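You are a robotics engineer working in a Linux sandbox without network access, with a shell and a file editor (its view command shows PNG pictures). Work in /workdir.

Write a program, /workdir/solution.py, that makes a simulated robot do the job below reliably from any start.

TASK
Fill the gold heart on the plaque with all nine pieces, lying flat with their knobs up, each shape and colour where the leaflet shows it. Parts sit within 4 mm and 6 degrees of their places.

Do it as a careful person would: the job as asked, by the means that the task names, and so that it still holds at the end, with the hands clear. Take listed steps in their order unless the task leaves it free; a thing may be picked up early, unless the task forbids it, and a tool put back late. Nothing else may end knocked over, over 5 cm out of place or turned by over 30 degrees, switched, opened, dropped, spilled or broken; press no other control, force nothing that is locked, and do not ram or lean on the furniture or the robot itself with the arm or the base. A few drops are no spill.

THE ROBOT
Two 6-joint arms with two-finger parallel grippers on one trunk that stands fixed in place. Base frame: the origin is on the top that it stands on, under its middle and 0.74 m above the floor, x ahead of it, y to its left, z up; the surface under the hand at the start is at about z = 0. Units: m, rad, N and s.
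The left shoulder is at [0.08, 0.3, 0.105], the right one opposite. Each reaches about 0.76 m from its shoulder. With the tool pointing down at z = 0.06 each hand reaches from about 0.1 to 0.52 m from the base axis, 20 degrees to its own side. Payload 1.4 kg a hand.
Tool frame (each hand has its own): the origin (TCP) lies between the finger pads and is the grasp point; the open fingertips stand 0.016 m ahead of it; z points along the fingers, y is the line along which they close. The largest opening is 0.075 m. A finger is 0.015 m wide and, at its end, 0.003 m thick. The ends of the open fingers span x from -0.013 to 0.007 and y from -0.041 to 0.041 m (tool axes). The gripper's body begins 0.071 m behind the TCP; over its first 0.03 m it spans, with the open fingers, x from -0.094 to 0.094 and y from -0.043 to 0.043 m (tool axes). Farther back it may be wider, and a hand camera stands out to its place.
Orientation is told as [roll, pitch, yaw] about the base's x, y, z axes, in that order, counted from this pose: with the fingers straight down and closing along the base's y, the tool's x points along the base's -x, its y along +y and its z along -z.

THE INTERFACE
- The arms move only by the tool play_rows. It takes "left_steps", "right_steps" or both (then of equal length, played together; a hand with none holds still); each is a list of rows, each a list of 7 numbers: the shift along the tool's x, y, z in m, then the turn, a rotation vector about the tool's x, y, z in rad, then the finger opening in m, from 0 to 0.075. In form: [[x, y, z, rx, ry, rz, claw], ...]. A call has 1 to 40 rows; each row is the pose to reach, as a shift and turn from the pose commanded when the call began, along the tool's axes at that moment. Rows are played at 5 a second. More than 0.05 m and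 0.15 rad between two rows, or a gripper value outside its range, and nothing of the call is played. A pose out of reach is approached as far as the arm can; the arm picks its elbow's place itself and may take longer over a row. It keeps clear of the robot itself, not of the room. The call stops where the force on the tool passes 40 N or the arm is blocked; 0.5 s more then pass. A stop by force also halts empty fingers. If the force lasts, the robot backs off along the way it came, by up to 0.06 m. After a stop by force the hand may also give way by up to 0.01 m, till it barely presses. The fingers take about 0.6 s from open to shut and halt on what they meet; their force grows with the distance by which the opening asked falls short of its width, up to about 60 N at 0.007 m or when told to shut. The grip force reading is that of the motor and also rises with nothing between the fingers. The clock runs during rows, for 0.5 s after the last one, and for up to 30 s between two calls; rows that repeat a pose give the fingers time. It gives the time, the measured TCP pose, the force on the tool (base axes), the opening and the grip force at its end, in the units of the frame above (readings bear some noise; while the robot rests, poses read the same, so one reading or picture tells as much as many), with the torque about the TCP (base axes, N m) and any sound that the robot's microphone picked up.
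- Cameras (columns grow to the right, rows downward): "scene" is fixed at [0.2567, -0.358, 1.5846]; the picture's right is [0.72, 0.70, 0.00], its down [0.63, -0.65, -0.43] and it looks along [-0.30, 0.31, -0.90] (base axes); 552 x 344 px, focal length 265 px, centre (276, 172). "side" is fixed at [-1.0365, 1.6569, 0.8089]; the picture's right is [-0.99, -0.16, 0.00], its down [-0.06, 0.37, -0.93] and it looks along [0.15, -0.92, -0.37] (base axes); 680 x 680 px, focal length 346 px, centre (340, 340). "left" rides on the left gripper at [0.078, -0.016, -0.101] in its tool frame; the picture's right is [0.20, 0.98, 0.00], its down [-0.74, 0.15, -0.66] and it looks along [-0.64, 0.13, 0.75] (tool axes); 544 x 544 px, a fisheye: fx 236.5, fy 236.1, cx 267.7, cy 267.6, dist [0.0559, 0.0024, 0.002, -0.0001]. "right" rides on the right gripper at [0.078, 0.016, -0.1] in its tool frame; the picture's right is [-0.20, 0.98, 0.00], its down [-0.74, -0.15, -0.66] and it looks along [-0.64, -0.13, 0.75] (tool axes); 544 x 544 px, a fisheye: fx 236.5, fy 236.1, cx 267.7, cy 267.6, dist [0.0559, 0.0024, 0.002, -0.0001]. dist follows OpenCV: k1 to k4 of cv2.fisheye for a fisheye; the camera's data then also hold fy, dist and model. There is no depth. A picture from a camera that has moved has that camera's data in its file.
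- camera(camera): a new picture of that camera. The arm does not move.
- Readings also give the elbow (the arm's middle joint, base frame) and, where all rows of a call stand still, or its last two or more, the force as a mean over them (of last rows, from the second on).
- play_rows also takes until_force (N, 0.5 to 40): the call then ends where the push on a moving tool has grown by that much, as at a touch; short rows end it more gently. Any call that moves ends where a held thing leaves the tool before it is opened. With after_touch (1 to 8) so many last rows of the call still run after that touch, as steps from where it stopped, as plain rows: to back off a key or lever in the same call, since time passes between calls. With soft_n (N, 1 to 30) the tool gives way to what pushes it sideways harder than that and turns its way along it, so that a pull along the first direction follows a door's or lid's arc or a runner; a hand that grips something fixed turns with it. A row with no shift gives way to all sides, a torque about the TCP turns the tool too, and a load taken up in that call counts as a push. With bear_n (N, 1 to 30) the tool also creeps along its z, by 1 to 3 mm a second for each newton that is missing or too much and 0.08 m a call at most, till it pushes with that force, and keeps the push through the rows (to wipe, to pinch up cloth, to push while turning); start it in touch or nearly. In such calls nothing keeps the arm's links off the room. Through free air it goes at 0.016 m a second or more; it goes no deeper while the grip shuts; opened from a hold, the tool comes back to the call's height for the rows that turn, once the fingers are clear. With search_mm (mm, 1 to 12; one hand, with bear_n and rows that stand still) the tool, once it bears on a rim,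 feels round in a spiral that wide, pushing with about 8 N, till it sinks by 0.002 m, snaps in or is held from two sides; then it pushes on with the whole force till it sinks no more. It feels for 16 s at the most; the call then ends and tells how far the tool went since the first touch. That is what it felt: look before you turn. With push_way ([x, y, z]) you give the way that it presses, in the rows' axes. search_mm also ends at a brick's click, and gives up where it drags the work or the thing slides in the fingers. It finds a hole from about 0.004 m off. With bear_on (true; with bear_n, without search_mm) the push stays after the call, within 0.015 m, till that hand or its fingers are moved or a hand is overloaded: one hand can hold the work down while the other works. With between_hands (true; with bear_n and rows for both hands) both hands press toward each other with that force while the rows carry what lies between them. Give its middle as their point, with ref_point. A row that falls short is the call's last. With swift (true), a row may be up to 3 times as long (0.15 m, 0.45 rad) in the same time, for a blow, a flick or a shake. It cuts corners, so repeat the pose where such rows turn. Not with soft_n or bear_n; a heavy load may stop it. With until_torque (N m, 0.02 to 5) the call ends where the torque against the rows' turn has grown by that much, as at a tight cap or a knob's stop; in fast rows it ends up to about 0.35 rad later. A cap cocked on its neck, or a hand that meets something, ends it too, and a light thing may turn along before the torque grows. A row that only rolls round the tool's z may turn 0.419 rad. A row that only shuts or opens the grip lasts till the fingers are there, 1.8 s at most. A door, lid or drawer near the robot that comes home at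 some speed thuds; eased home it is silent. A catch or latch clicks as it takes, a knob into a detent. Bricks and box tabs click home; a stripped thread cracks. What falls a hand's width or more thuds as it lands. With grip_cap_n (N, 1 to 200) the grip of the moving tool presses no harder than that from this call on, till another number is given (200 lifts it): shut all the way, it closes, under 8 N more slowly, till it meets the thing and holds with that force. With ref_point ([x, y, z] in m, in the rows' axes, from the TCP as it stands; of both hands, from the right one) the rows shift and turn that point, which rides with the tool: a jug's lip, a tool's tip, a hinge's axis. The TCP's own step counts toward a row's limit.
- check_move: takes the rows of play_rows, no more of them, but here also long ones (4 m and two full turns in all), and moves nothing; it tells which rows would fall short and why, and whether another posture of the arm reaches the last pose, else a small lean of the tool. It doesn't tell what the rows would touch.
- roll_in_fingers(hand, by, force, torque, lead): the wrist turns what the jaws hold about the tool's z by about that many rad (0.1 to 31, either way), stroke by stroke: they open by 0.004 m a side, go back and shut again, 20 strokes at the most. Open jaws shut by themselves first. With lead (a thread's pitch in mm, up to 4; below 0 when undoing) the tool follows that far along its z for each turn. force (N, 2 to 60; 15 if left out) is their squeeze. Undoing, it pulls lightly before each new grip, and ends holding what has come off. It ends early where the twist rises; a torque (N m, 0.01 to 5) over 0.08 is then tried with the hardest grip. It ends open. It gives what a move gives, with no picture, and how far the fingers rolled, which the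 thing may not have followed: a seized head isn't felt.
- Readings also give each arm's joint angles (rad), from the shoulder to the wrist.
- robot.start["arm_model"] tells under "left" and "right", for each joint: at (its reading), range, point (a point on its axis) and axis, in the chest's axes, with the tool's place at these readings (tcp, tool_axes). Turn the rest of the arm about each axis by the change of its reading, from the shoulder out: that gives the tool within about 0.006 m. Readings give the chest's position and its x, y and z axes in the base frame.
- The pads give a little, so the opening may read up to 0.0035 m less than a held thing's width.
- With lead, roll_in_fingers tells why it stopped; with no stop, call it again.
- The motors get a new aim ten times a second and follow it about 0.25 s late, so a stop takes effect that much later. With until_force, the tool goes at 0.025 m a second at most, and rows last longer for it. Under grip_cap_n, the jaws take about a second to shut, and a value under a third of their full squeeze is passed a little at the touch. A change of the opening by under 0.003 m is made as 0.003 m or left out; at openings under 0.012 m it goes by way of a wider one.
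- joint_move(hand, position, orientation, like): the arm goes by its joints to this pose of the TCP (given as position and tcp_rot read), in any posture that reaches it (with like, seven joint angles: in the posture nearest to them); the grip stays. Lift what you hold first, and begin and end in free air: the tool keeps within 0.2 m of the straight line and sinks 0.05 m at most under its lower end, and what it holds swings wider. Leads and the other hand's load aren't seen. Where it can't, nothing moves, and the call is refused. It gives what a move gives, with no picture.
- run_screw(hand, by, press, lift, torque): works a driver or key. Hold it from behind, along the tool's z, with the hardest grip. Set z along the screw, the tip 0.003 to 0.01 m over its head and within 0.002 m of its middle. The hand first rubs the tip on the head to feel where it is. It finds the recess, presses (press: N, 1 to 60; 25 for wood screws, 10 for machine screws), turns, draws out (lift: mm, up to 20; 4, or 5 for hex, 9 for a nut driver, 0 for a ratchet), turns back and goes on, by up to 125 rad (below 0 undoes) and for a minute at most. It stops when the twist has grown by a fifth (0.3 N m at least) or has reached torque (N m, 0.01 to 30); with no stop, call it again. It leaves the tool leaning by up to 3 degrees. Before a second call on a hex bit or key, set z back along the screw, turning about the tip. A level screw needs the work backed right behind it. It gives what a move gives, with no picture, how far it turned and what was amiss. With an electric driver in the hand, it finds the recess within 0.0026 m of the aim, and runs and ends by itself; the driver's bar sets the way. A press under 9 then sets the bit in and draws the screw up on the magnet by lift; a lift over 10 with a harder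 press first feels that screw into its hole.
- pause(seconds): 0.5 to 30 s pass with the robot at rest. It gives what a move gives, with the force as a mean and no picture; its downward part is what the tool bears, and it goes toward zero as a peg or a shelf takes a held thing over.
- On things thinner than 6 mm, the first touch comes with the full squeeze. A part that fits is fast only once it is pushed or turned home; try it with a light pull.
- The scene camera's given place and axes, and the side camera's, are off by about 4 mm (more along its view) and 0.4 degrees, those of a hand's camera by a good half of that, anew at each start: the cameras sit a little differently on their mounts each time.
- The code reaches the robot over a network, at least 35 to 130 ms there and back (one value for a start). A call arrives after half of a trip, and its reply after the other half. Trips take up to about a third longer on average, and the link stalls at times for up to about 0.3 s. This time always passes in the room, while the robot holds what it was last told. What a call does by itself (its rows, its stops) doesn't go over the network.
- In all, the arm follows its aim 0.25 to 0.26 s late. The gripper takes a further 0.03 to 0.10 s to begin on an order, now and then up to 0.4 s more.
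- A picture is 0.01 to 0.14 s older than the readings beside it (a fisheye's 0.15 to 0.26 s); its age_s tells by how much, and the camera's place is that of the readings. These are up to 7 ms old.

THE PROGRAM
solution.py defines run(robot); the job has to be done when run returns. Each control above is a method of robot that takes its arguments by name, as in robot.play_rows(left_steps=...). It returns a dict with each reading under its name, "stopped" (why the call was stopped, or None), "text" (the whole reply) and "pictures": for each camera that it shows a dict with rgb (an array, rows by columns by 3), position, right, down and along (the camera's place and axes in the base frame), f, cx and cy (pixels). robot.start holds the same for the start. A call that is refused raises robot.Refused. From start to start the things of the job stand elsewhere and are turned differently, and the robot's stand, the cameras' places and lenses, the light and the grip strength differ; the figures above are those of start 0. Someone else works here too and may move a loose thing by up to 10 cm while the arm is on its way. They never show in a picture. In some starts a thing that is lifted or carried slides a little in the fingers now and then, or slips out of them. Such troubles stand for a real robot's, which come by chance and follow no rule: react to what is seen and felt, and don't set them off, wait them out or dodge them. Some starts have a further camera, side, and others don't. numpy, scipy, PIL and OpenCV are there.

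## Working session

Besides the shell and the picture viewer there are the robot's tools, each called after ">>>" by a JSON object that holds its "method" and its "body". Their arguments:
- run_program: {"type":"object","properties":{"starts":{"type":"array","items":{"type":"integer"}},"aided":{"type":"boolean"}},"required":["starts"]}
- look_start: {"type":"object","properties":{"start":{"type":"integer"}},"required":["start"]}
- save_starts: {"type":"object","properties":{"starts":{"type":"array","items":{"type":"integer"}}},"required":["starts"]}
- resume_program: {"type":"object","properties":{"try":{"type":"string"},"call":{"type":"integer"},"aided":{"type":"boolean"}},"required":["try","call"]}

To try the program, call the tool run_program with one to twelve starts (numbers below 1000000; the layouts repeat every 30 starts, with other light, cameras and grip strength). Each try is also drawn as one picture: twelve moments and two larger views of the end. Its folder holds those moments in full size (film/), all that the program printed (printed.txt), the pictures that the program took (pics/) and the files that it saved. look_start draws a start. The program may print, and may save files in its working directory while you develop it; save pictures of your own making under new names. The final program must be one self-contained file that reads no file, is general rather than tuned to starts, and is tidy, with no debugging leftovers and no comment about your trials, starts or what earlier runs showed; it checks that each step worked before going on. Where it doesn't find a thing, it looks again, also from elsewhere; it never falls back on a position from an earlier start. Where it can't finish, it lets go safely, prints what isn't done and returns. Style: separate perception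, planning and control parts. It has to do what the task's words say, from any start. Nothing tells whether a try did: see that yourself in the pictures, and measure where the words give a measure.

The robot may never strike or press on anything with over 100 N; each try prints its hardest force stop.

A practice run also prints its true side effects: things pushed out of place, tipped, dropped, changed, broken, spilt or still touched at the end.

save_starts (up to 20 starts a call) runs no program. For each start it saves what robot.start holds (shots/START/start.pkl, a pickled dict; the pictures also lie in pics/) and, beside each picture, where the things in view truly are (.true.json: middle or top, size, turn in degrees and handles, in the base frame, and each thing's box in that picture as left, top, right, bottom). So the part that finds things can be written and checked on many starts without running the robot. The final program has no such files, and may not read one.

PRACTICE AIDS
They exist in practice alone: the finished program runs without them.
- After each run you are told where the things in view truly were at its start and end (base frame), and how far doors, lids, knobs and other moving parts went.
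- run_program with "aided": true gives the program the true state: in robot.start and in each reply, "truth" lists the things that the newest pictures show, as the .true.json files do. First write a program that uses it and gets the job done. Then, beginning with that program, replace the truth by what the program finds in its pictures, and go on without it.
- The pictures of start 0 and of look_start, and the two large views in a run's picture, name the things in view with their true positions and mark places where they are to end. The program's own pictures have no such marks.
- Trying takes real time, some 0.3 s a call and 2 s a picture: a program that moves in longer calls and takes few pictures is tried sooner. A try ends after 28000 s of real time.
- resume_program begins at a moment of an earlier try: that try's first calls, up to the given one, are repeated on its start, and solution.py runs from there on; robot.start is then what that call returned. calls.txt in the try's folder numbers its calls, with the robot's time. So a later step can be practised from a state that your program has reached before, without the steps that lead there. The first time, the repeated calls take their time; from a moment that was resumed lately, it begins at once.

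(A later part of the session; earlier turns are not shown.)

```bash
cd /workdir && cat src/p5_task.py
```

```text
# ======================================================================================
# The job
# ======================================================================================

HOVER = 0.006           # above the pieces in the heart, for the last lining up
OVER_KNOB = 0.026       # above the grasp, where the fingertips clear the knob
PRESS = 0.003           # how far below the floor the arm aims in seating a piece
FAR_LOOK, NEAR_LOOK = 0.235, 0.195
GRASP_TOLERANCE = np.array([0.0025, 0.0035, 0.003])
MOVES_PER_PIECE = 14


class Setback(Exception):
    """A step did not work; the job goes on from what is seen next."""


def note(*words):
    """Progress report."""


class Job:
    def __init__(self, robot):
        self.scene = Scene()
        self.arms = {side: Arm(robot, side, self.scene) for side in ('left', 'right')}
        self.parked = set()
        self.headings = cycle((0.0, 0.9, -0.9, 0.45))       # of the camera, from one look of a search to the next
        self.tried = {piece: [] for piece in PIECES}        # grasps so far: side and tool pose

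    # ---- Looking around

    def park(self, arm):
        if arm.side not in self.parked:
            arm.travel(overview(arm, 0.3))
            self.parked.add(arm.side)

    def use(self, side):
        """The arm of that side, with the other one out of its way."""
        self.park(self.arms['right' if side == 'left' else 'left'])
        self.parked.discard(side)
        return self.arms[side]

    def look_at(self, arm, target, heading, distance):
        tool = viewpoint(arm, self.scene, target, distance, heading)
        if tool is None:
            return None
        self.use(arm.side)
        arm.travel(tool)
        return arm.shoot()

    def nearest_arms(self, target):
        return sorted(self.arms.values(), key=lambda arm: norm(target[:2] - arm.kinematics.base))

    def survey(self):
        """Calibrates the arms and their cameras, and finds the mat, the plaque and the pieces."""
        scene, shots, sightings = self.scene, [], []

        def sight(arm, shot):
            shots.append((arm, shot))
            view = arm.view(shot)
            plaque = update_plaque(scene, view)
            if plaque is not None:
                sightings.append((arm.side, shot.joints, inv(view.tool) @ plaque))

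        for arm in self.arms.values():
            taken = []
            for outward in (-0.75, -0.25, 0.3):
                arm.travel(overview(arm, outward))
                taken.append(arm.shoot())
            self.parked.add(arm.side)
            offsets = [offset for offset in (find_fingers(arm.view(shot)) for shot in taken) if offset is not None]
            if offsets:
                arm.mount = shift(*-np.median(offsets, 0)) @ arm.mount
            for shot in taken:
                sight(arm, shot)
        scene.mat = find_mat([arm.view(shot) for arm, shot in shots])
        if scene.plaque is None:
            self.search(PLAQUE)
        for arm in self.arms.values():
            for heading in (-1.0, 0.0, 1.0):
                shot = self.look_at(arm, scene.plaque[:3, 3], heading, FAR_LOOK)
                if shot:
                    sight(arm, shot)
        if sightings:
            calibrate(self.arms, sightings)
        views = [arm.view(shot) for arm, shot in shots]
        scene.mat = find_mat(views)
        if scene.mat is None:
            raise Setback('the mat was not found')
        best = {}
        for view in views:
            update_plaque(scene, view)
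            for piece in PIECES:
                fit = find_piece(view, scene, piece)
                merit = fit and fit.quality + 0.3 * fit.seen - norm(fit.pose[:3, 3] - view.camera[:3, 3])
                if fit and merit > best.get(piece, -1):
                    best[piece], scene.loose[piece] = merit, at_rest(fit.pose)

    def search(self, thing):
        """Looks over the whole table, starting where the thing was last, till it is found."""
        scene = self.scene
        last = scene.plaque if thing is PLAQUE else scene.last_seen.get(thing)
        middle = np.r_[AHEAD if scene.mat is None else scene.mat, MAT_TOP]
        last = middle if last is None else np.r_[last[:2, 3], MAT_TOP]
        targets = [middle + (x, y, 0) for x in (-0.15, -0.02, 0.11) for y in np.linspace(-0.3, 0.3, 4)]
        for target in [last] * 3 + sorted(targets, key=lambda target: norm(target - last)):
            heading = next(self.headings)
            shots = ((arm, self.look_at(arm, target, heading, FAR_LOOK)) for arm in self.nearest_arms(target))
            view = next((arm.view(shot) for arm, shot in shots if shot), None)
            if view:
                plaque = update_plaque(scene, view)
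                update_loose(scene, view, PIECES)
                if thing in scene.loose or thing is PLAQUE and plaque is not None:
                    return
                if thing is not PLAQUE and (fit := find_overturned(view, scene, thing)):
                    scene.loose[thing] = fit.pose
                    return
        raise Setback(f'the {thing.name} was not found')

    def inspect(self):
        """Looks at the heart from both sides, and from more where a piece doesn't show flat in its place."""
        scene, views, fits = self.scene, [], {}
        arms = sorted(self.arms.values(), key=lambda arm: arm.side in self.parked)
        for arm, offset in product(arms, ((0, 0.09), (0, -0.09), (-0.07, 0), (0.06, 0))):
            outward = scene.plaque[:2, 3] - arm.kinematics.base
            target = scene.plaque[:3, 3] + turn(2, np.arctan2(outward[1], outward[0]))[:3, :2] @ offset
            shot = self.look_at(arm, target, 0.0, NEAR_LOOK)
            view = shot and arm.view(shot)
            plaque = view and update_plaque(scene, view)
            if plaque is not None:
                views.append(view.relative_to(plaque))
            if plaque is not None and len(views) > 1:
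                fits = {piece: measure_in_heart(views[-3:], scene, piece) for piece in scene.seated}
                for piece, fit in fits.items():
                    note('      flat', piece.name, fit.quality, fit.seen, untwist(inv(piece.slot) @ fit.pose) * 1e3, apply(fit.pose, piece.body)[:, 2].max() * 1e3 - 8)
                fits = {piece: fit for piece, fit in fits.items() if fit.quality > 0.7 and fit.seen > 0.4}
                if sum(in_place(piece, fit.pose) for piece, fit in fits.items()) == len(scene.seated):
                    break
        for piece in list(scene.seated):
            if piece in fits and in_place(piece, fits[piece].pose):
                scene.seated[piece] = levelled(fits[piece].pose, 0)
            else:
                note('NOT CONFIRMED', piece.name)
                scene.forget(piece)

    # ---- Taking a piece

    def hover(self, arm, piece, grasp):
        """Brings the hand over the piece and measures anew where that lies."""
        scene = self.scene
        planned = scene.loose[piece]
        arm.travel(raised(planned @ grasp, max(CARRY_HEIGHT - planned[2, 3] - 0.01, 0.03)))
        view = arm.view()
        update_loose(scene, view, [other for other in PIECES if other is not piece])
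        fit = find_piece(view, scene, piece, planned)
        if not fit:
            scene.forget(piece)
            raise Setback(f'the {piece.name} is not where it was')
        placed = scene.loose[piece] = turned_like(piece, at_rest(fit.pose), planned)
        change = untwist(inv(planned) @ placed)
        note('pick change', change * 1e3, fit.quality, fit.seen)
        moved = norm(change[:3]) > 0.02 or norm(change[3:]) > 0.25
        if moved or np.isinf(pose_costs(arm, scene, piece, placed, grasp[None])):
            raise Setback(f'the {piece.name} needs another grasp')

    def straddle(self, arm, piece, grasp):
        """Lowers the fingers on both sides of the knob, by sight; gives the piece's pose in the tool frame."""
        def pad_offset(tool):
            return apply(inv(tool) @ view.tool, PAD[None])[0] - PAD

        scene, placed = self.scene, self.scene.loose[piece]
        stops = [0.0] * 4
        if tilt_of(placed) > NEARLY_LEVEL:      # a touch would tip it: the hand stops short first and holds it higher
            stops, grasp = [0.008] + stops, shift(0, 0, 0.003) @ grasp
        arm.opening, aim, above = PICK_OPENING, grasp, OVER_KNOB
        for number, short in enumerate(stops, 1):
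            aimed = placed @ shift(0, 0, short) @ aim
            arm.glide([placed @ shift(0, 0, above) @ aim, aimed], 0.005, free=False)
            view = arm.view()
            fit = refit(view, scene, piece, placed, CLOSELY, (8, 5, 3, 2))
            if fit.quality < 0.55 or fit.seen < 0.2:
                note(fit.quality, fit.seen)
                break
            placed = scene.loose[piece] = at_rest(fit.pose)
            miss = pad_offset(placed @ grasp)
            note('grasp miss', miss * 1e3, fit.quality, fit.seen)
            if (np.abs(miss) < GRASP_TOLERANCE * (1 if number < len(stops) else 1.7)).all():
                return inv(view.tool) @ placed
            if abs(miss[1]) < PICK_OPENING / 2 - KNOB_RADIUS:
                aim, above = aim @ shift(*-0.6 * np.clip(pad_offset(aimed), -0.005, 0.005)), 0.007
            else:
                above = OVER_KNOB
        scene.forget(piece)
        raise Setback(f'the fingers do not get round the knob of the {piece.name}')

    def pick(self, arm, piece, grasp):
        """Takes the piece by its knob and lifts it."""
        self.hover(arm, piece, grasp)
        grip = self.straddle(arm, piece, grasp)
        arm.set_fingers(0.0)
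        self.scene.forget(piece)
        arm.piece, arm.grip, arm.first_grip = piece, grip, grip
        if not arm.holds_knob():
            raise Setback(f'the fingers did not shut on the knob of the {piece.name}')
        arm.glide([raised(arm.tool(), max(CARRY_HEIGHT - arm.carried()[2, 3], 0.03))], 0.012)
        self.see_held(arm, arm.view(), just_taken=True)

    def see_held(self, arm, view, just_taken=False):
        """Checks the grip; measures it if the piece was just taken or has clearly slid, and says whether it did."""
        piece = arm.piece
        gain, pixels = (0.0, 0.0) if just_taken else (0.15, 2.0)
        if not arm.holds_knob():
            raise Setback(f'the {piece.name} has slipped out')
        kept = refine([view], piece, view.tool @ arm.grip, (1e-6,) * 6, (2,))
        fit = kept.quality + gain < 1 and find_held(view, piece, turned_like(piece, arm.first_grip, arm.grip))
        note('      held', kept.quality, kept.seen, fit and fit.quality, fit and untwist(inv(view.tool @ arm.grip) @ fit.pose) * 1e3, fit and outline_shift(view, arm.piece, kept.pose, fit.pose))
        if fit and fit.quality > kept.quality + gain and outline_shift(view, piece, kept.pose, fit.pose) >= pixels:
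            arm.grip = inv(view.tool) @ fit.pose
            return True
        return False

    def turn_over(self, piece):
        """Pinches a piece that lies knob down by its raised part, and lets it sink on its bottom."""
        scene, target = self.scene, self.scene.loose[piece][:3, 3]
        scene.forget(piece)
        for arm in self.nearest_arms(target):
            shot = self.look_at(arm, target, next(self.headings), NEAR_LOOK)
            fit = shot and find_overturned(arm.view(shot), scene, piece)
            plan = fit and plan_turning(arm, scene, piece, fit.pose)
            note('TURN', piece.name, arm.side, fit and fit.quality, fit and fit.pose[:3, 2:].T.ravel() * 1e3, plan and tilt_of(inv(plan.grasp) @ plan.entry))
            if plan:
                break
        else:
            raise Setback(f'no hand can turn the {piece.name} over')
        start, end, back = fit.pose @ plan.entry, plan.spot @ plan.grasp, shift(0, 0, -0.03)
        arm.travel(raised(start @ back, 0.05))
        arm.opening = PINCH_OPENING
        arm.glide([start @ back, start], 0.005, free=False)
        arm.set_fingers(0.0)
        note('pinched', arm.width * 1e3)
        if not PLATE / 2 < arm.width < PLATE + 0.002:
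            raise Setback(f'the fingers did not shut on the {piece.name}')
        arm.piece, arm.grip = piece, inv(plan.grasp)
        arm.travel(raised(end, 0.03))
        arm.glide([end], 0.005, free=False)
        arm.set_fingers(RELEASE_OPENING)
        arm.piece, scene.last_seen[piece] = None, plan.spot
        arm.glide([end @ back], 0.005, free=False)

    # ---- Putting a piece down

    def let_go(self, arm):
        arm.set_fingers(RELEASE_OPENING)
        arm.piece = None
        arm.dip(0.02, 4)

    def put_down(self, arm, spot):
        """Lays the held piece on the mat."""
        piece = arm.piece
        arm.travel(raised(spot, CARRY_HEIGHT - MAT_TOP) @ inv(arm.grip))
        self.see_held(arm, arm.view())
        arm.glide([raised(spot, height) @ inv(arm.grip) for height in (0.02, -PRESS)], 0.005, free=False)
        self.let_go(arm)
        self.scene.loose[piece] = spot

    def plaque_below(self, arm, view):
        """The plaque's pose, or None, in a view past the held piece."""
        return update_plaque(self.scene, view.hiding(apply(arm.carried(), body) for body in (arm.piece.body, KNOB)))

    def bring_over_heart(self, arm, corner):
        """Carries the piece to above its place, following the plaque if that has moved."""
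        scene, piece, height = self.scene, arm.piece, CARRY_HEIGHT
        for _ in range(5):
            grips = arm.grip @ same_looks(piece)
            costs = seating_costs(arm, scene, piece, inv(grips), corner)
            if np.isinf(costs.min()):
                break
            arm.grip = grips[costs.argmin()]
            over = scene.plaque @ piece.slot @ tipped(corner, 0, height - FLOOR, ENTRY_TILT)
            arm.travel(over @ inv(arm.grip))
            view = arm.view()
            self.see_held(arm, view)
            before, plaque = scene.plaque, self.plaque_below(arm, view)
            if plaque is not None and np.abs(plaque - before)[:2, 3].max() < 0.015:
                return plaque @ piece.slot
            height = CARRY_HEIGHT + (0.05 if plaque is None else 0)
        raise Setback(f'the {piece.name} could not be brought over its place')

    def line_up(self, arm, corner, entry):
        """Brings the piece to where a dip of the shoulder takes it to the entry pose; gives its place as seen."""
        def ready(tolerance):
            above = (inv(slot) @ arm.carried() @ corner.frame)[2, 3] - (entry @ corner.frame)[2, 3]
            miss = untwist(inv(slot @ entry @ corner.frame) @ arm.carried(arm.shoulder_arc(arm.joints, -above)) @ corner.frame)
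            note('   crossing', miss * 1e3, 'above', above * 1e3)
            return above > HOVER / 2 and norm(miss[:2]) < tolerance and norm(miss[3:]) < 0.04

        for _ in range(5):
            view = arm.view()
            slid = self.see_held(arm, view)
            before, plaque = self.scene.plaque, self.plaque_below(arm, view)
            if slid or plaque is None or np.abs(plaque - before)[:2, 3].max() > 0.015:
                return None
            slot = plaque @ arm.piece.slot
            if ready(0.0016):
                break
            for _ in range(4):
                goal = arm.shoulder_arc(arm.joints_for(slot @ entry @ inv(arm.grip)), HOVER)
                if arm.kinematics.slack(goal) < 0 or np.abs(goal - arm.joints).max() > 0.3:
                    return None
                arm.settle(goal)
                if ready(0.0012):
                    break
        return slot

    def seat(self, arm, corner, play, push):
        """Lowers the piece with one corner first, pushes that into its nook and lays the rest down behind it."""
        def height():
            return (inv(slot) @ arm.carried() @ corner.frame)[2, 3]

        piece, back = arm.piece, -corner.mitre * play
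        slot = self.bring_over_heart(arm, corner)
        entry = tipped(corner, back, RIM, ENTRY_TILT)
        arm.glide([slot @ raised(entry, up) @ inv(arm.grip) for up in (0.022, HOVER + 0.002)], 0.006)
        slot = self.line_up(arm, corner, entry)
        if slot is None:
            return False
        def tell(what):
            note(what, untwist(inv(slot @ corner.frame) @ arm.carried() @ corner.frame) * 1e3)
        aim = RIM / 2
        for rows in (6, 3, 3):
            arm.dip(aim - height(), rows)
            tell('dipped')
            if height() < RIM - 0.002:
                break
            aim -= height() - RIM / 2
        else:
            return False
        arm.glide([slot @ tipped(corner, push, RIM / 2, ENTRY_TILT) @ inv(arm.grip)], 0.002, free=False)
        tell('pushed')
        room_for_others = piece.push if len(self.scene.seated) < len(PIECES) - 1 else 0
        stages = [tipped(corner, push, RIM / 4, ENTRY_TILT / 2), tipped(corner, push, 0, 0),
                  tipped(piece.corners[0], room_for_others, -PRESS, 0)]
        arm.glide([slot @ stage @ inv(arm.grip) for stage in stages], 0.004, free=False)
        tell('levelled')
        plaque = self.plaque_below(arm, arm.view())
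        placed = inv(slot if plaque is None else plaque @ piece.slot) @ arm.carried()
        note('down', untwist(placed) * 1e3, apply(placed, piece.body)[:, 2].max() * 1e3 - 8)
        return arm.holds_knob() and apply(placed, piece.body)[:, 2].max() < PLATE + RIM - 0.002

    def insert(self, arm):
        """Seats the held piece, leading with its other corners too if it needs more room; lets go and checks it."""
        scene, piece = self.scene, arm.piece
        first = piece.corners[0]
        for number, corner in enumerate([first, first] + piece.corners[1:] + [first]):
            if corner is first or np.isfinite(seating_costs(arm, scene, piece, inv(arm.grip)[None], corner)):
                if self.seat(arm, corner, ENTRY_PLAY * (1.3 if number else 1), piece.push + (0.0024 if number else 0)):
                    break
                note('NOT SEATED', number)
                arm.dip(0.016, 3)
        else:
            self.free_hand(arm)
            self.inspect()
            raise Setback(f'the {piece.name} does not go in')
        self.let_go(arm)
        scene.seated[piece] = piece.slot
        self.inspect()

    # ---- The whole

    def advance(self, piece):
        """One move of a piece toward its place, or of another one out of that place."""
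        scene = self.scene
        if piece not in scene.loose:
            self.search(piece)
        obstacle = scene.in_the_way(piece)
        piece = obstacle or piece
        if tilt_of(scene.loose[piece]) > np.pi / 2:
            self.turn_over(piece)
            return
        plan = plan_transfer(self.arms, scene, piece, self.tried[piece], aside=obstacle is not None)
        if plan is None:
            scene.forget(piece)
            raise Setback(f'no hand can take the {piece.name}')
        note('=====', piece.name, plan.side, 'spot', None if plan.spot is None else plan.spot[:2, 3] * 1e3, 'cost', plan.cost)
        self.tried[piece].append((plan.side, scene.loose[piece] @ plan.grasp))
        arm = self.use(plan.side)
        self.pick(arm, piece, plan.grasp)
        if plan.spot is None:
            self.insert(arm)
        else:
            self.put_down(arm, plan.spot)

    def free_hand(self, arm):
        """After a setback, lays down what the hand still holds and takes the fingers clear."""
        with suppress(Halted):
            arm.make_room()
        if arm.piece:
            self.scene.last_seen[arm.piece] = arm.carried()
            spot = nearest_rest(arm, self.scene, arm.piece, arm.carried(), inv(arm.grip)) if arm.holds_knob() else None
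            with suppress(Setback, Halted):
                if spot is not None:
                    self.put_down(arm, spot)
        with suppress(Halted):
            if arm.piece and arm.holds_knob():
                arm.dip(MAT_TOP - arm.carried()[2, 3], 12)
        with suppress(Halted):
            if arm.piece:
                self.let_go(arm)

    def attempt(self, step, *arguments):
        try:
            step(*arguments)
        except (Setback, Halted) as trouble:
            note('SETBACK', trouble)
            for arm in self.arms.values():
                self.free_hand(arm)

    def run(self):
        scene = self.scene
        for _ in range(3):
            if scene.mat is None or scene.plaque is None:
                self.attempt(self.survey)
        moves_left = dict.fromkeys(PIECES, MOVES_PER_PIECE if scene.mat is not None and scene.plaque is not None else 0)
        while piece := next((piece for piece in PIECES if piece not in scene.seated and moves_left[piece]), None):
            moves_left[piece] -= 1
            self.attempt(self.advance, piece)
        for arm in self.arms.values():
            self.attempt(self.park, arm)
        missing = [piece.name for piece in PIECES if piece not in scene.seated]
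        print('Not in place: ' + ', '.join(missing) if missing else 'All nine pieces lie in the heart.')


def run(robot):
    Job(robot).run()
```

```bash
cd /workdir && cat src/p1_geometry.py
```

```text
"""Fills the gold heart on the plaque with its nine pieces.

The hand cameras find the plaque and the pieces by colour and fit their outlines. A planner picks
an arm and a grasp on the knob, with a stop on the mat where one hand can't do the whole move. Each
piece is lined up over its place by sight, lowered, nudged into its corner and checked.
Poses are 4 x 4 matrices; units are m and rad.
"""
from collections import namedtuple
from contextlib import suppress
from copy import copy
from itertools import cycle, product

import cv2
import numpy as np
from scipy.optimize import least_squares
from scipy.spatial.transform import Rotation

# ======================================================================================
# Geometry
# ======================================================================================

X, Y, Z = np.eye(3)
TOOL_DOWN = np.diag([-1.0, 1.0, -1.0, 1.0])


def norm(vectors):
    return np.linalg.norm(vectors, axis=-1)


def pose(rotation, position):
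    result = np.eye(4)
    result[:3, :3], result[:3, 3] = rotation, position
    return result


def shift(x, y, z):
    """A translation, or an array of them."""
    offset = np.stack(np.broadcast_arrays(x, y, z), -1)
    result = np.tile(np.eye(4), offset.shape[:-1] + (1, 1))
    result[..., :3, 3] = offset
    return result


def turn(axis, angle):
    """A rotation about axis 0, 1 or 2, or an array of them."""
    result = np.tile(np.eye(4), np.shape(angle) + (1, 1))
    i, j = (axis + 1) % 3, (axis + 2) % 3
    result[..., i, i] = result[..., j, j] = np.cos(angle)
    result[..., j, i], result[..., i, j] = np.sin(angle), -np.sin(angle)
    return result


def planar(x, y, z, yaw):
    return shift(x, y, z) @ turn(2, yaw)


def inv(transform):
    return np.linalg.inv(transform)


def apply(transform, points):
    return points @ np.swapaxes(transform[..., :3, :3], -1, -2) + transform[..., None, :3, 3]


def twist(vector):
    return pose(Rotation.from_rotvec(vector[3:]).as_matrix(), vector[:3])


def untwist(transform):
    return np.r_[transform[:3, 3], Rotation.from_matrix(transform[:3, :3]).as_rotvec()]


def yaw_of(transform):
    t = transform
    return np.arctan2(t[..., 1, 0] - t[..., 0, 1], t[..., 0, 0] + t[..., 1, 1])


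def tilt_of(transform):
    return np.arccos(np.clip(transform[..., 2, 2], -1, 1))


def levelled(transform, z):
    return planar(transform[0, 3], transform[1, 3], z, yaw_of(transform))


def at_height(points, z):
    return np.c_[points, np.full(len(points), z)]


def line(start, end, step):
    """Points along a side of a counter-clockwise outline, with their outward normals."""
    start, span = np.asarray(start), np.subtract(end, start)
    t = np.linspace(0, 1, int(norm(span) / step) + 2)[:, None]
    return start + t * span, np.tile(np.array([span[1], -span[0]]) / norm(span), (len(t), 1))


def arc(centre, radius, start, end, step):
    t = np.linspace(start, end, int(radius * (end - start) / step) + 2)
    normals = np.c_[np.cos(t), np.sin(t)]
    return centre + radius * normals, normals


def joined(parts):
    return tuple(np.concatenate(column) for column in zip(*parts))


def cornerless(sides):
    return joined([(points[1:-1], normals[1:-1]) for points, normals in sides])


# ======================================================================================
# Models of the things
# ======================================================================================

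LOBE = 0.048                    # radius of the heart's lobes
UNIT = LOBE / np.sqrt(2)        # grid on which the leaflet's corners lie
HEART_TIP = np.array([0.0, -0.075])
RIM_INNER, RIM_OUTER = 0.0005, 0.0116
PLAQUE_HALF, PLAQUE_THICKNESS = 0.105, 0.013
RIM = 0.007                     # height of the rim
PLATE, BEVEL = 0.008, 0.001     # thickness of a piece, and how much of it is bevelled below
INSET = 0.0003                  # play round each piece
KNOB_RADIUS, KNOB_TOP = 0.006, 0.024
MAT_TOP, MAT_HALF = 0.009, np.array([0.17, 0.38])
FLOOR = MAT_TOP + PLAQUE_THICKNESS
LEAFLET_GAP, LEAFLET_LEAN = 0.012, 0.5
SIDE_ROOM = 0.19                # beside the mat, as far as the hands may go

# Each colour from glare to shade, as log ratios (red / green, blue / green) with the mat taken as grey.
COLOURS = {name: np.reshape(ends, (2, 2)) for name, ends in {
    'mat': (0.01, -0.01, -0.01, 0.01), 'white': (0.07, -0.09, 0.15, -0.20), 'wood': (0.20, -0.28, 0.28, -0.40),
    'gold': (0.15, -0.68, 0.30, -0.80), 'yellow': (0.08, -0.82, 0.30, -1.04), 'orange': (0.48, -0.67, 0.65, -0.74),
    'red': (1.04, 0.00, 0.93, -0.10), 'pink': (0.38, 0.09, 0.55, 0.09), 'purple': (0.42, 0.53, 0.36, 0.47),
    'blue': (-0.28, 0.43, -0.22, 0.34), 'teal': (-0.65, -0.03, -0.53, -0.04), 'green': (-0.43, -0.58, -0.37, -0.60),
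}.items()}

# Cross-sections of a finger in the tool frame: z, front x, back x, and y of its inner and outer face.
FINGER = np.array([
    (0.0158, 0.006, -0.0051, 0.0, 0.0027), (0.002, 0.006, -0.0177, 0.0, 0.0051),
    (-0.011, 0.006, -0.0294, 0.0009, 0.0075), (-0.030, 0.006, -0.047, 0.002, 0.0154),
    (-0.052, 0.006, -0.062, 0.0034, 0.0249), (-0.064, 0.006, -0.075, 0.0034, 0.026),
])
OPEN = 0.075

Edges = namedtuple('Edges', 'points normals drop colour')
# A frame on a corner with x pointing out of it, and how far it has to draw back for each mm of play at its sides.
Corner = namedtuple('Corner', 'frame mitre')


def level_edges(outline, z, drop, colour):
    """The upper edges of walls that are `drop` high."""
    points, normals = outline
    return Edges(at_height(points, z), at_height(normals, 0), np.full(len(points), drop),
                 np.tile(COLOURS[colour], (len(points), 1, 1)))


KNOB_EDGES = level_edges(arc(0, KNOB_RADIUS, 0.2, 2 * np.pi, 0.0015), KNOB_TOP - BEVEL, KNOB_TOP - BEVEL - PLATE, 'wood')
KNOB = np.concatenate([at_height(KNOB_EDGES.points[::2, :2], z) for z in (PLATE, KNOB_TOP)])


def heart_sides(offset, step):
    radius = LOBE + offset
    centre = HEART_TIP + (UNIT, 3 * UNIT)
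    tip = HEART_TIP - (0, offset * np.sqrt(2))
    flank = centre + radius * np.array([1, -1]) / np.sqrt(2)
    cusp = np.arccos(-UNIT / radius)
    return [line(tip, flank, step), arc(centre, radius, -np.pi / 4, cusp, step),
            arc(centre * (-1, 1), radius, np.pi - cusp, 1.25 * np.pi, step), line(flank * (-1, 1), tip, step)]


class Plaque:
    """Its frame lies on the floor of the heart, with y from the tip toward the lobes."""

    name, colour, symmetry = 'plaque', 'gold', 1

    def __init__(self):
        corners = PLAQUE_HALF * np.array([(-1, -1), (1, -1), (1, 1), (-1, 1)])
        square = cornerless([line(a, b, 0.006) for a, b in zip(corners, np.roll(corners, -1, 0))])
        inner, normals = cornerless(heart_sides(RIM_INNER, 0.003))
        self.edges = Edges(*joined([
            level_edges((inner, -normals), RIM, RIM, 'gold'),
            level_edges(cornerless(heart_sides(RIM_OUTER, 0.003)), RIM, RIM, 'gold'),
            level_edges(square, 0, PLAQUE_THICKNESS, 'white')]))
        self.inside, around = (cornerless(heart_sides(o, 0.004))[0] for o in (0.006, 0.02))
        self.outside = np.r_[around, cornerless(heart_sides(-0.012, 0.008))[0]]
        self.radius = norm(self.outside).max()

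    @staticmethod
    def depth(points):
        """How far points lie inside the rim; too much near the cusp between the lobes."""
        folded = np.stack([np.abs(points[..., 0]), points[..., 1]], -1) - HEART_TIP - (UNIT, 3 * UNIT)
        from_flank = (folded[..., 0] - folded[..., 1]) / np.sqrt(2)
        return LOBE + RIM_INNER - np.where(folded.sum(-1) > 0, norm(folded), from_flank)


class Piece:
    """Its frame lies under the knob on the bottom face, parallel to the plaque's when in place.

    Its corner `first` points into a nook that is there before it, and is aimed `push` beyond that nook.
    """

    def __init__(self, name, corners=None, sector=None, symmetry=1, first=0, push=0.004):
        self.name, self.colour, self.symmetry, self.push = name, name.split()[0], symmetry, push
        sides = self._sides(corners, sector)
        sides = sides[first:] + sides[:first]
        ring = np.concatenate([points for points, _ in sides])
        following = np.roll(ring, -1, 0)
        cross = ring[:, 0] * following[:, 1] - ring[:, 1] * following[:, 0]
        centroid = (ring + following).T @ cross / (3 * cross.sum())
        self.area, self.slot = cross.sum() / 2, shift(*centroid, 0)
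        points, normals = cornerless(sides)
        points = points - centroid - INSET * normals
        self.edges = level_edges((points, normals), PLATE, PLATE - BEVEL, self.colour)
        self.inside, self.outside = points - 0.003 * normals, points + 0.004 * normals
        self.normals, self.offsets = normals, (points * normals).sum(1)
        self.corners = [self._corner(a, b, centroid) for a, b in zip(sides[-1:] + sides, sides)]
        self.outline = np.r_[points, [corner.frame[:2, 3] for corner in self.corners]]
        self.radius = norm(self.outline).max()
        self.body = np.r_[at_height(self.outline, 0), at_height(self.outline, PLATE)]

    @staticmethod
    def _sides(corners, sector, step=0.002):
        if corners:
            corners = HEART_TIP + UNIT * np.array(corners)
            return [line(a, b, step) for a, b in zip(corners, np.roll(corners, -1, 0))]
        centre = HEART_TIP + UNIT * np.array(sector[0])
        bow = arc(centre, LOBE, *np.radians(sector[1:]), step)
        return [line(centre, bow[0][0], step), bow, line(bow[0][-1], centre, step)]

    @staticmethod
    def _corner(before, after, origin):
        mitre = np.linalg.solve([before[1][-1], after[1][0]], [1, 1])
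        return Corner(planar(*(after[0][0] - origin - INSET * mitre), 0, np.arctan2(mitre[1], mitre[0])), norm(mitre))

    def distance(self, points):
        """How far points of the piece's plane lie outside its outline."""
        return (points[..., :2] @ self.normals.T - self.offsets).max(-1)

    def reach(self, way):
        """How far it is from the knob's axis to the outline in that direction."""
        return 1 / (self.normals @ (np.cos(way), np.sin(way)) / self.offsets).max()

    def stood(self, way, angle):
        """Its pose on level ground, turned over its side in that direction by that angle."""
        turned = turn(1, angle) @ turn(2, -way)
        return shift(0, 0, -apply(turned, self.body)[:, 2].min()) @ turned

    def overturned(self):
        """The poses on level ground in which it rests on its knob and one of its sides."""
        ways = np.unique(np.round(np.arctan2(*self.normals.T[::-1]) * 12 / np.pi)) * np.pi / 12
        sides = (self.outline @ (np.cos(ways), np.sin(ways))).max(0)
        return np.array([self.stood(*rest) for rest in zip(ways, np.arctan2(KNOB_TOP - PLATE, KNOB_RADIUS - sides))])


PLAQUE = Plaque()
# The leaflet's design in the leaflet's order. Pushed hard, the triangle would wedge its neighbours apart.
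PIECES = [
    Piece('teal square', corners=[(0, 0), (1, 1), (0, 2), (-1, 1)], symmetry=4),
    Piece('orange long piece', corners=[(1, 1), (2, 2), (0, 4), (0, 2)]),
    Piece('purple slanted piece', corners=[(0, 2), (0, 4), (-1, 3), (-1, 1)], symmetry=2),
    Piece('yellow triangle', corners=[(-1, 1), (-1, 3), (-2, 2)], push=0.001),
    Piece('pink quarter', sector=((-1, 3), 135, 225), first=2, push=0.0025),
    Piece('red quarter', sector=((-1, 3), 45, 135), push=0.003),
    Piece('blue quarter', sector=((1, 3), -45, 45), first=1),
    Piece('pink wedge', sector=((1, 3), 90, 135), first=2),
    Piece('green wedge', sector=((1, 3), 45, 90)),
]


def finger_corners(opening, side):
    """The four corners of each cross-section of the finger on the side +1 or -1, in the tool frame."""
    z, front, back = FINGER[:, :3].T
    inner, outer = side * (opening / 2 + FINGER[:, 3:].T)
    return np.stack([np.c_[x, y, z] for x, y in ((front, inner), (front, outer), (back, outer), (back, inner))], 1)


def hand_points(opening):
    """Points on the fingers' lower parts and on the hand's body, in the tool frame."""
    corners = np.concatenate([finger_corners(opening, side)[:4] for side in (-1, 1)])
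    backs = (corners[:, 1] + corners[:, 2]) / 2
    slants = np.concatenate([np.linspace(c[0, 2], c[2, 2], 7) for c in (corners[:4], corners[4:])])
    edges = ((-0.094, -0.071, 9), (0.094, -0.085, 9), (-0.094, -0.13, 3), (0.1, -0.13, 3))
    body = [(x, y, z) for x, z, count in edges for y in np.linspace(-0.045, 0.045, count)]
    return np.r_[corners.reshape(-1, 3), backs, slants, body]


def in_place(piece, placed):
    """Whether a piece, posed in the plaque's frame, lies flat in its place."""
    error = inv(piece.slot) @ turned_like(piece, placed, piece.slot)
    flat = apply(error, piece.body)[:, 2].max() < PLATE + RIM / 2
    return flat and norm(error[:2, 3]) < 0.0037 and abs(yaw_of(error)) < 0.09


def turned_like(piece, placed, model):
    """Of the poses that look the same for this piece, the one nearest to the model."""
    period = 2 * np.pi / piece.symmetry
    return placed @ turn(2, period * np.round(yaw_of(inv(placed) @ model) / period))


class Scene:
    """What is known of the things on the table."""

    def __init__(self):
        self.mat = None         # its middle
        self.plaque = None
        self.loose = {}         # piece: pose in the base frame
        self.seated = {}        # piece: pose in the plaque's frame
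        self.last_seen = {}     # piece that is neither: pose in the base frame

    def forget(self, piece):
        if piece in self.seated:
            self.last_seen[piece] = self.plaque @ self.seated.pop(piece)
        elif piece in self.loose:
            self.last_seen[piece] = self.loose.pop(piece)

    def others(self, piece):
        """The poses of the other pieces in the base frame."""
        poses = {**self.loose, **{other: self.plaque @ placed for other, placed in self.seated.items()}}
        return {other: placed for other, placed in poses.items() if other is not piece}

    def clear_walls(self, piece, placed):
        """For each edge point of a piece posed in the plaque's frame, whether its wall is clear of rim and neighbours."""
        before = apply(placed, piece.edges.points + 0.003 * piece.edges.normals - PLATE * Z)
        depth = PLAQUE.depth(before)
        blocked = (depth < 0.003) & (depth > -RIM_OUTER - 0.003)
        for other, theirs in self.seated.items():
            if other is not piece:
                blocked |= other.distance(apply(inv(theirs), before)) < 0.003
        return ~blocked | (before[:, 2] > RIM - BEVEL)

    def leaflet_gap(self, points):
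        """The leaflet leans back from just behind the mat."""
        if self.mat is None:
            return np.ones(points.shape[:-1])
        ahead = self.mat[0] + MAT_HALF[0] + LEAFLET_GAP - points[..., 0]
        gap = ahead * np.cos(LEAFLET_LEAN) + points[..., 2] * np.sin(LEAFLET_LEAN)
        return np.maximum(gap, np.abs(points[..., 1] - self.mat[1]) - 0.3)

    def room_gap(self, points):
        """For each set of points, how near it comes to the leaflet or to the ends of the bench."""
        beside = np.abs(points[..., 1] - (0 if self.mat is None else self.mat[1])) - MAT_HALF[1]
        return np.minimum(self.leaflet_gap(points), SIDE_ROOM - beside).min(-1)

    def plaque_gap(self, points):
        local = apply(inv(self.plaque), points)
        return np.maximum(np.abs(local[..., :2]).max(-1) - PLAQUE_HALF, local[..., 2] - RIM)

    def clearance(self, points, piece):
        """For each set of points, how near it comes to what is under it and to the knobs of the other pieces."""
        ground = MAT_TOP * (np.abs(points[..., :2] - self.mat) < MAT_HALF).all(-1)
        gap = np.minimum(self.plaque_gap(points), points[..., 2] - ground).min(-1) + 0.004
        for placed in self.others(piece).values():
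            if norm(points[..., 0, :2] - placed[:2, 3]).min() < 0.16:
                local = apply(inv(placed), points)
                knob = np.maximum(np.hypot(local[..., 0], local[..., 1]) - KNOB_RADIUS, local[..., 2] - KNOB_TOP)
                gap = np.minimum(gap, knob.min(-1))
        return gap

    def in_the_way(self, piece):
        """A loose piece that reaches into this one's place, or None."""
        place = inv(self.plaque @ piece.slot)
        return next((other for other, placed in self.loose.items()
                     if other is not piece and piece.distance(apply(place @ placed, other.body)).min() < -0.003), None)

    def free_spots(self, piece):
        """Places on the mat where the piece can lie, turned any way."""
        axes = [np.linspace(-half + 0.035, half - 0.035, int(half / 0.014)) for half in MAT_HALF]
        spots = at_height(self.mat + np.stack(np.meshgrid(*axes), -1).reshape(-1, 2), MAT_TOP)
        gap = np.minimum(self.plaque_gap(spots), self.leaflet_gap(spots))
        for other, placed in self.others(piece).items():
            gap = np.minimum(gap, other.distance(apply(inv(placed), spots)))
        return spots[gap > piece.radius + 0.012]
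```

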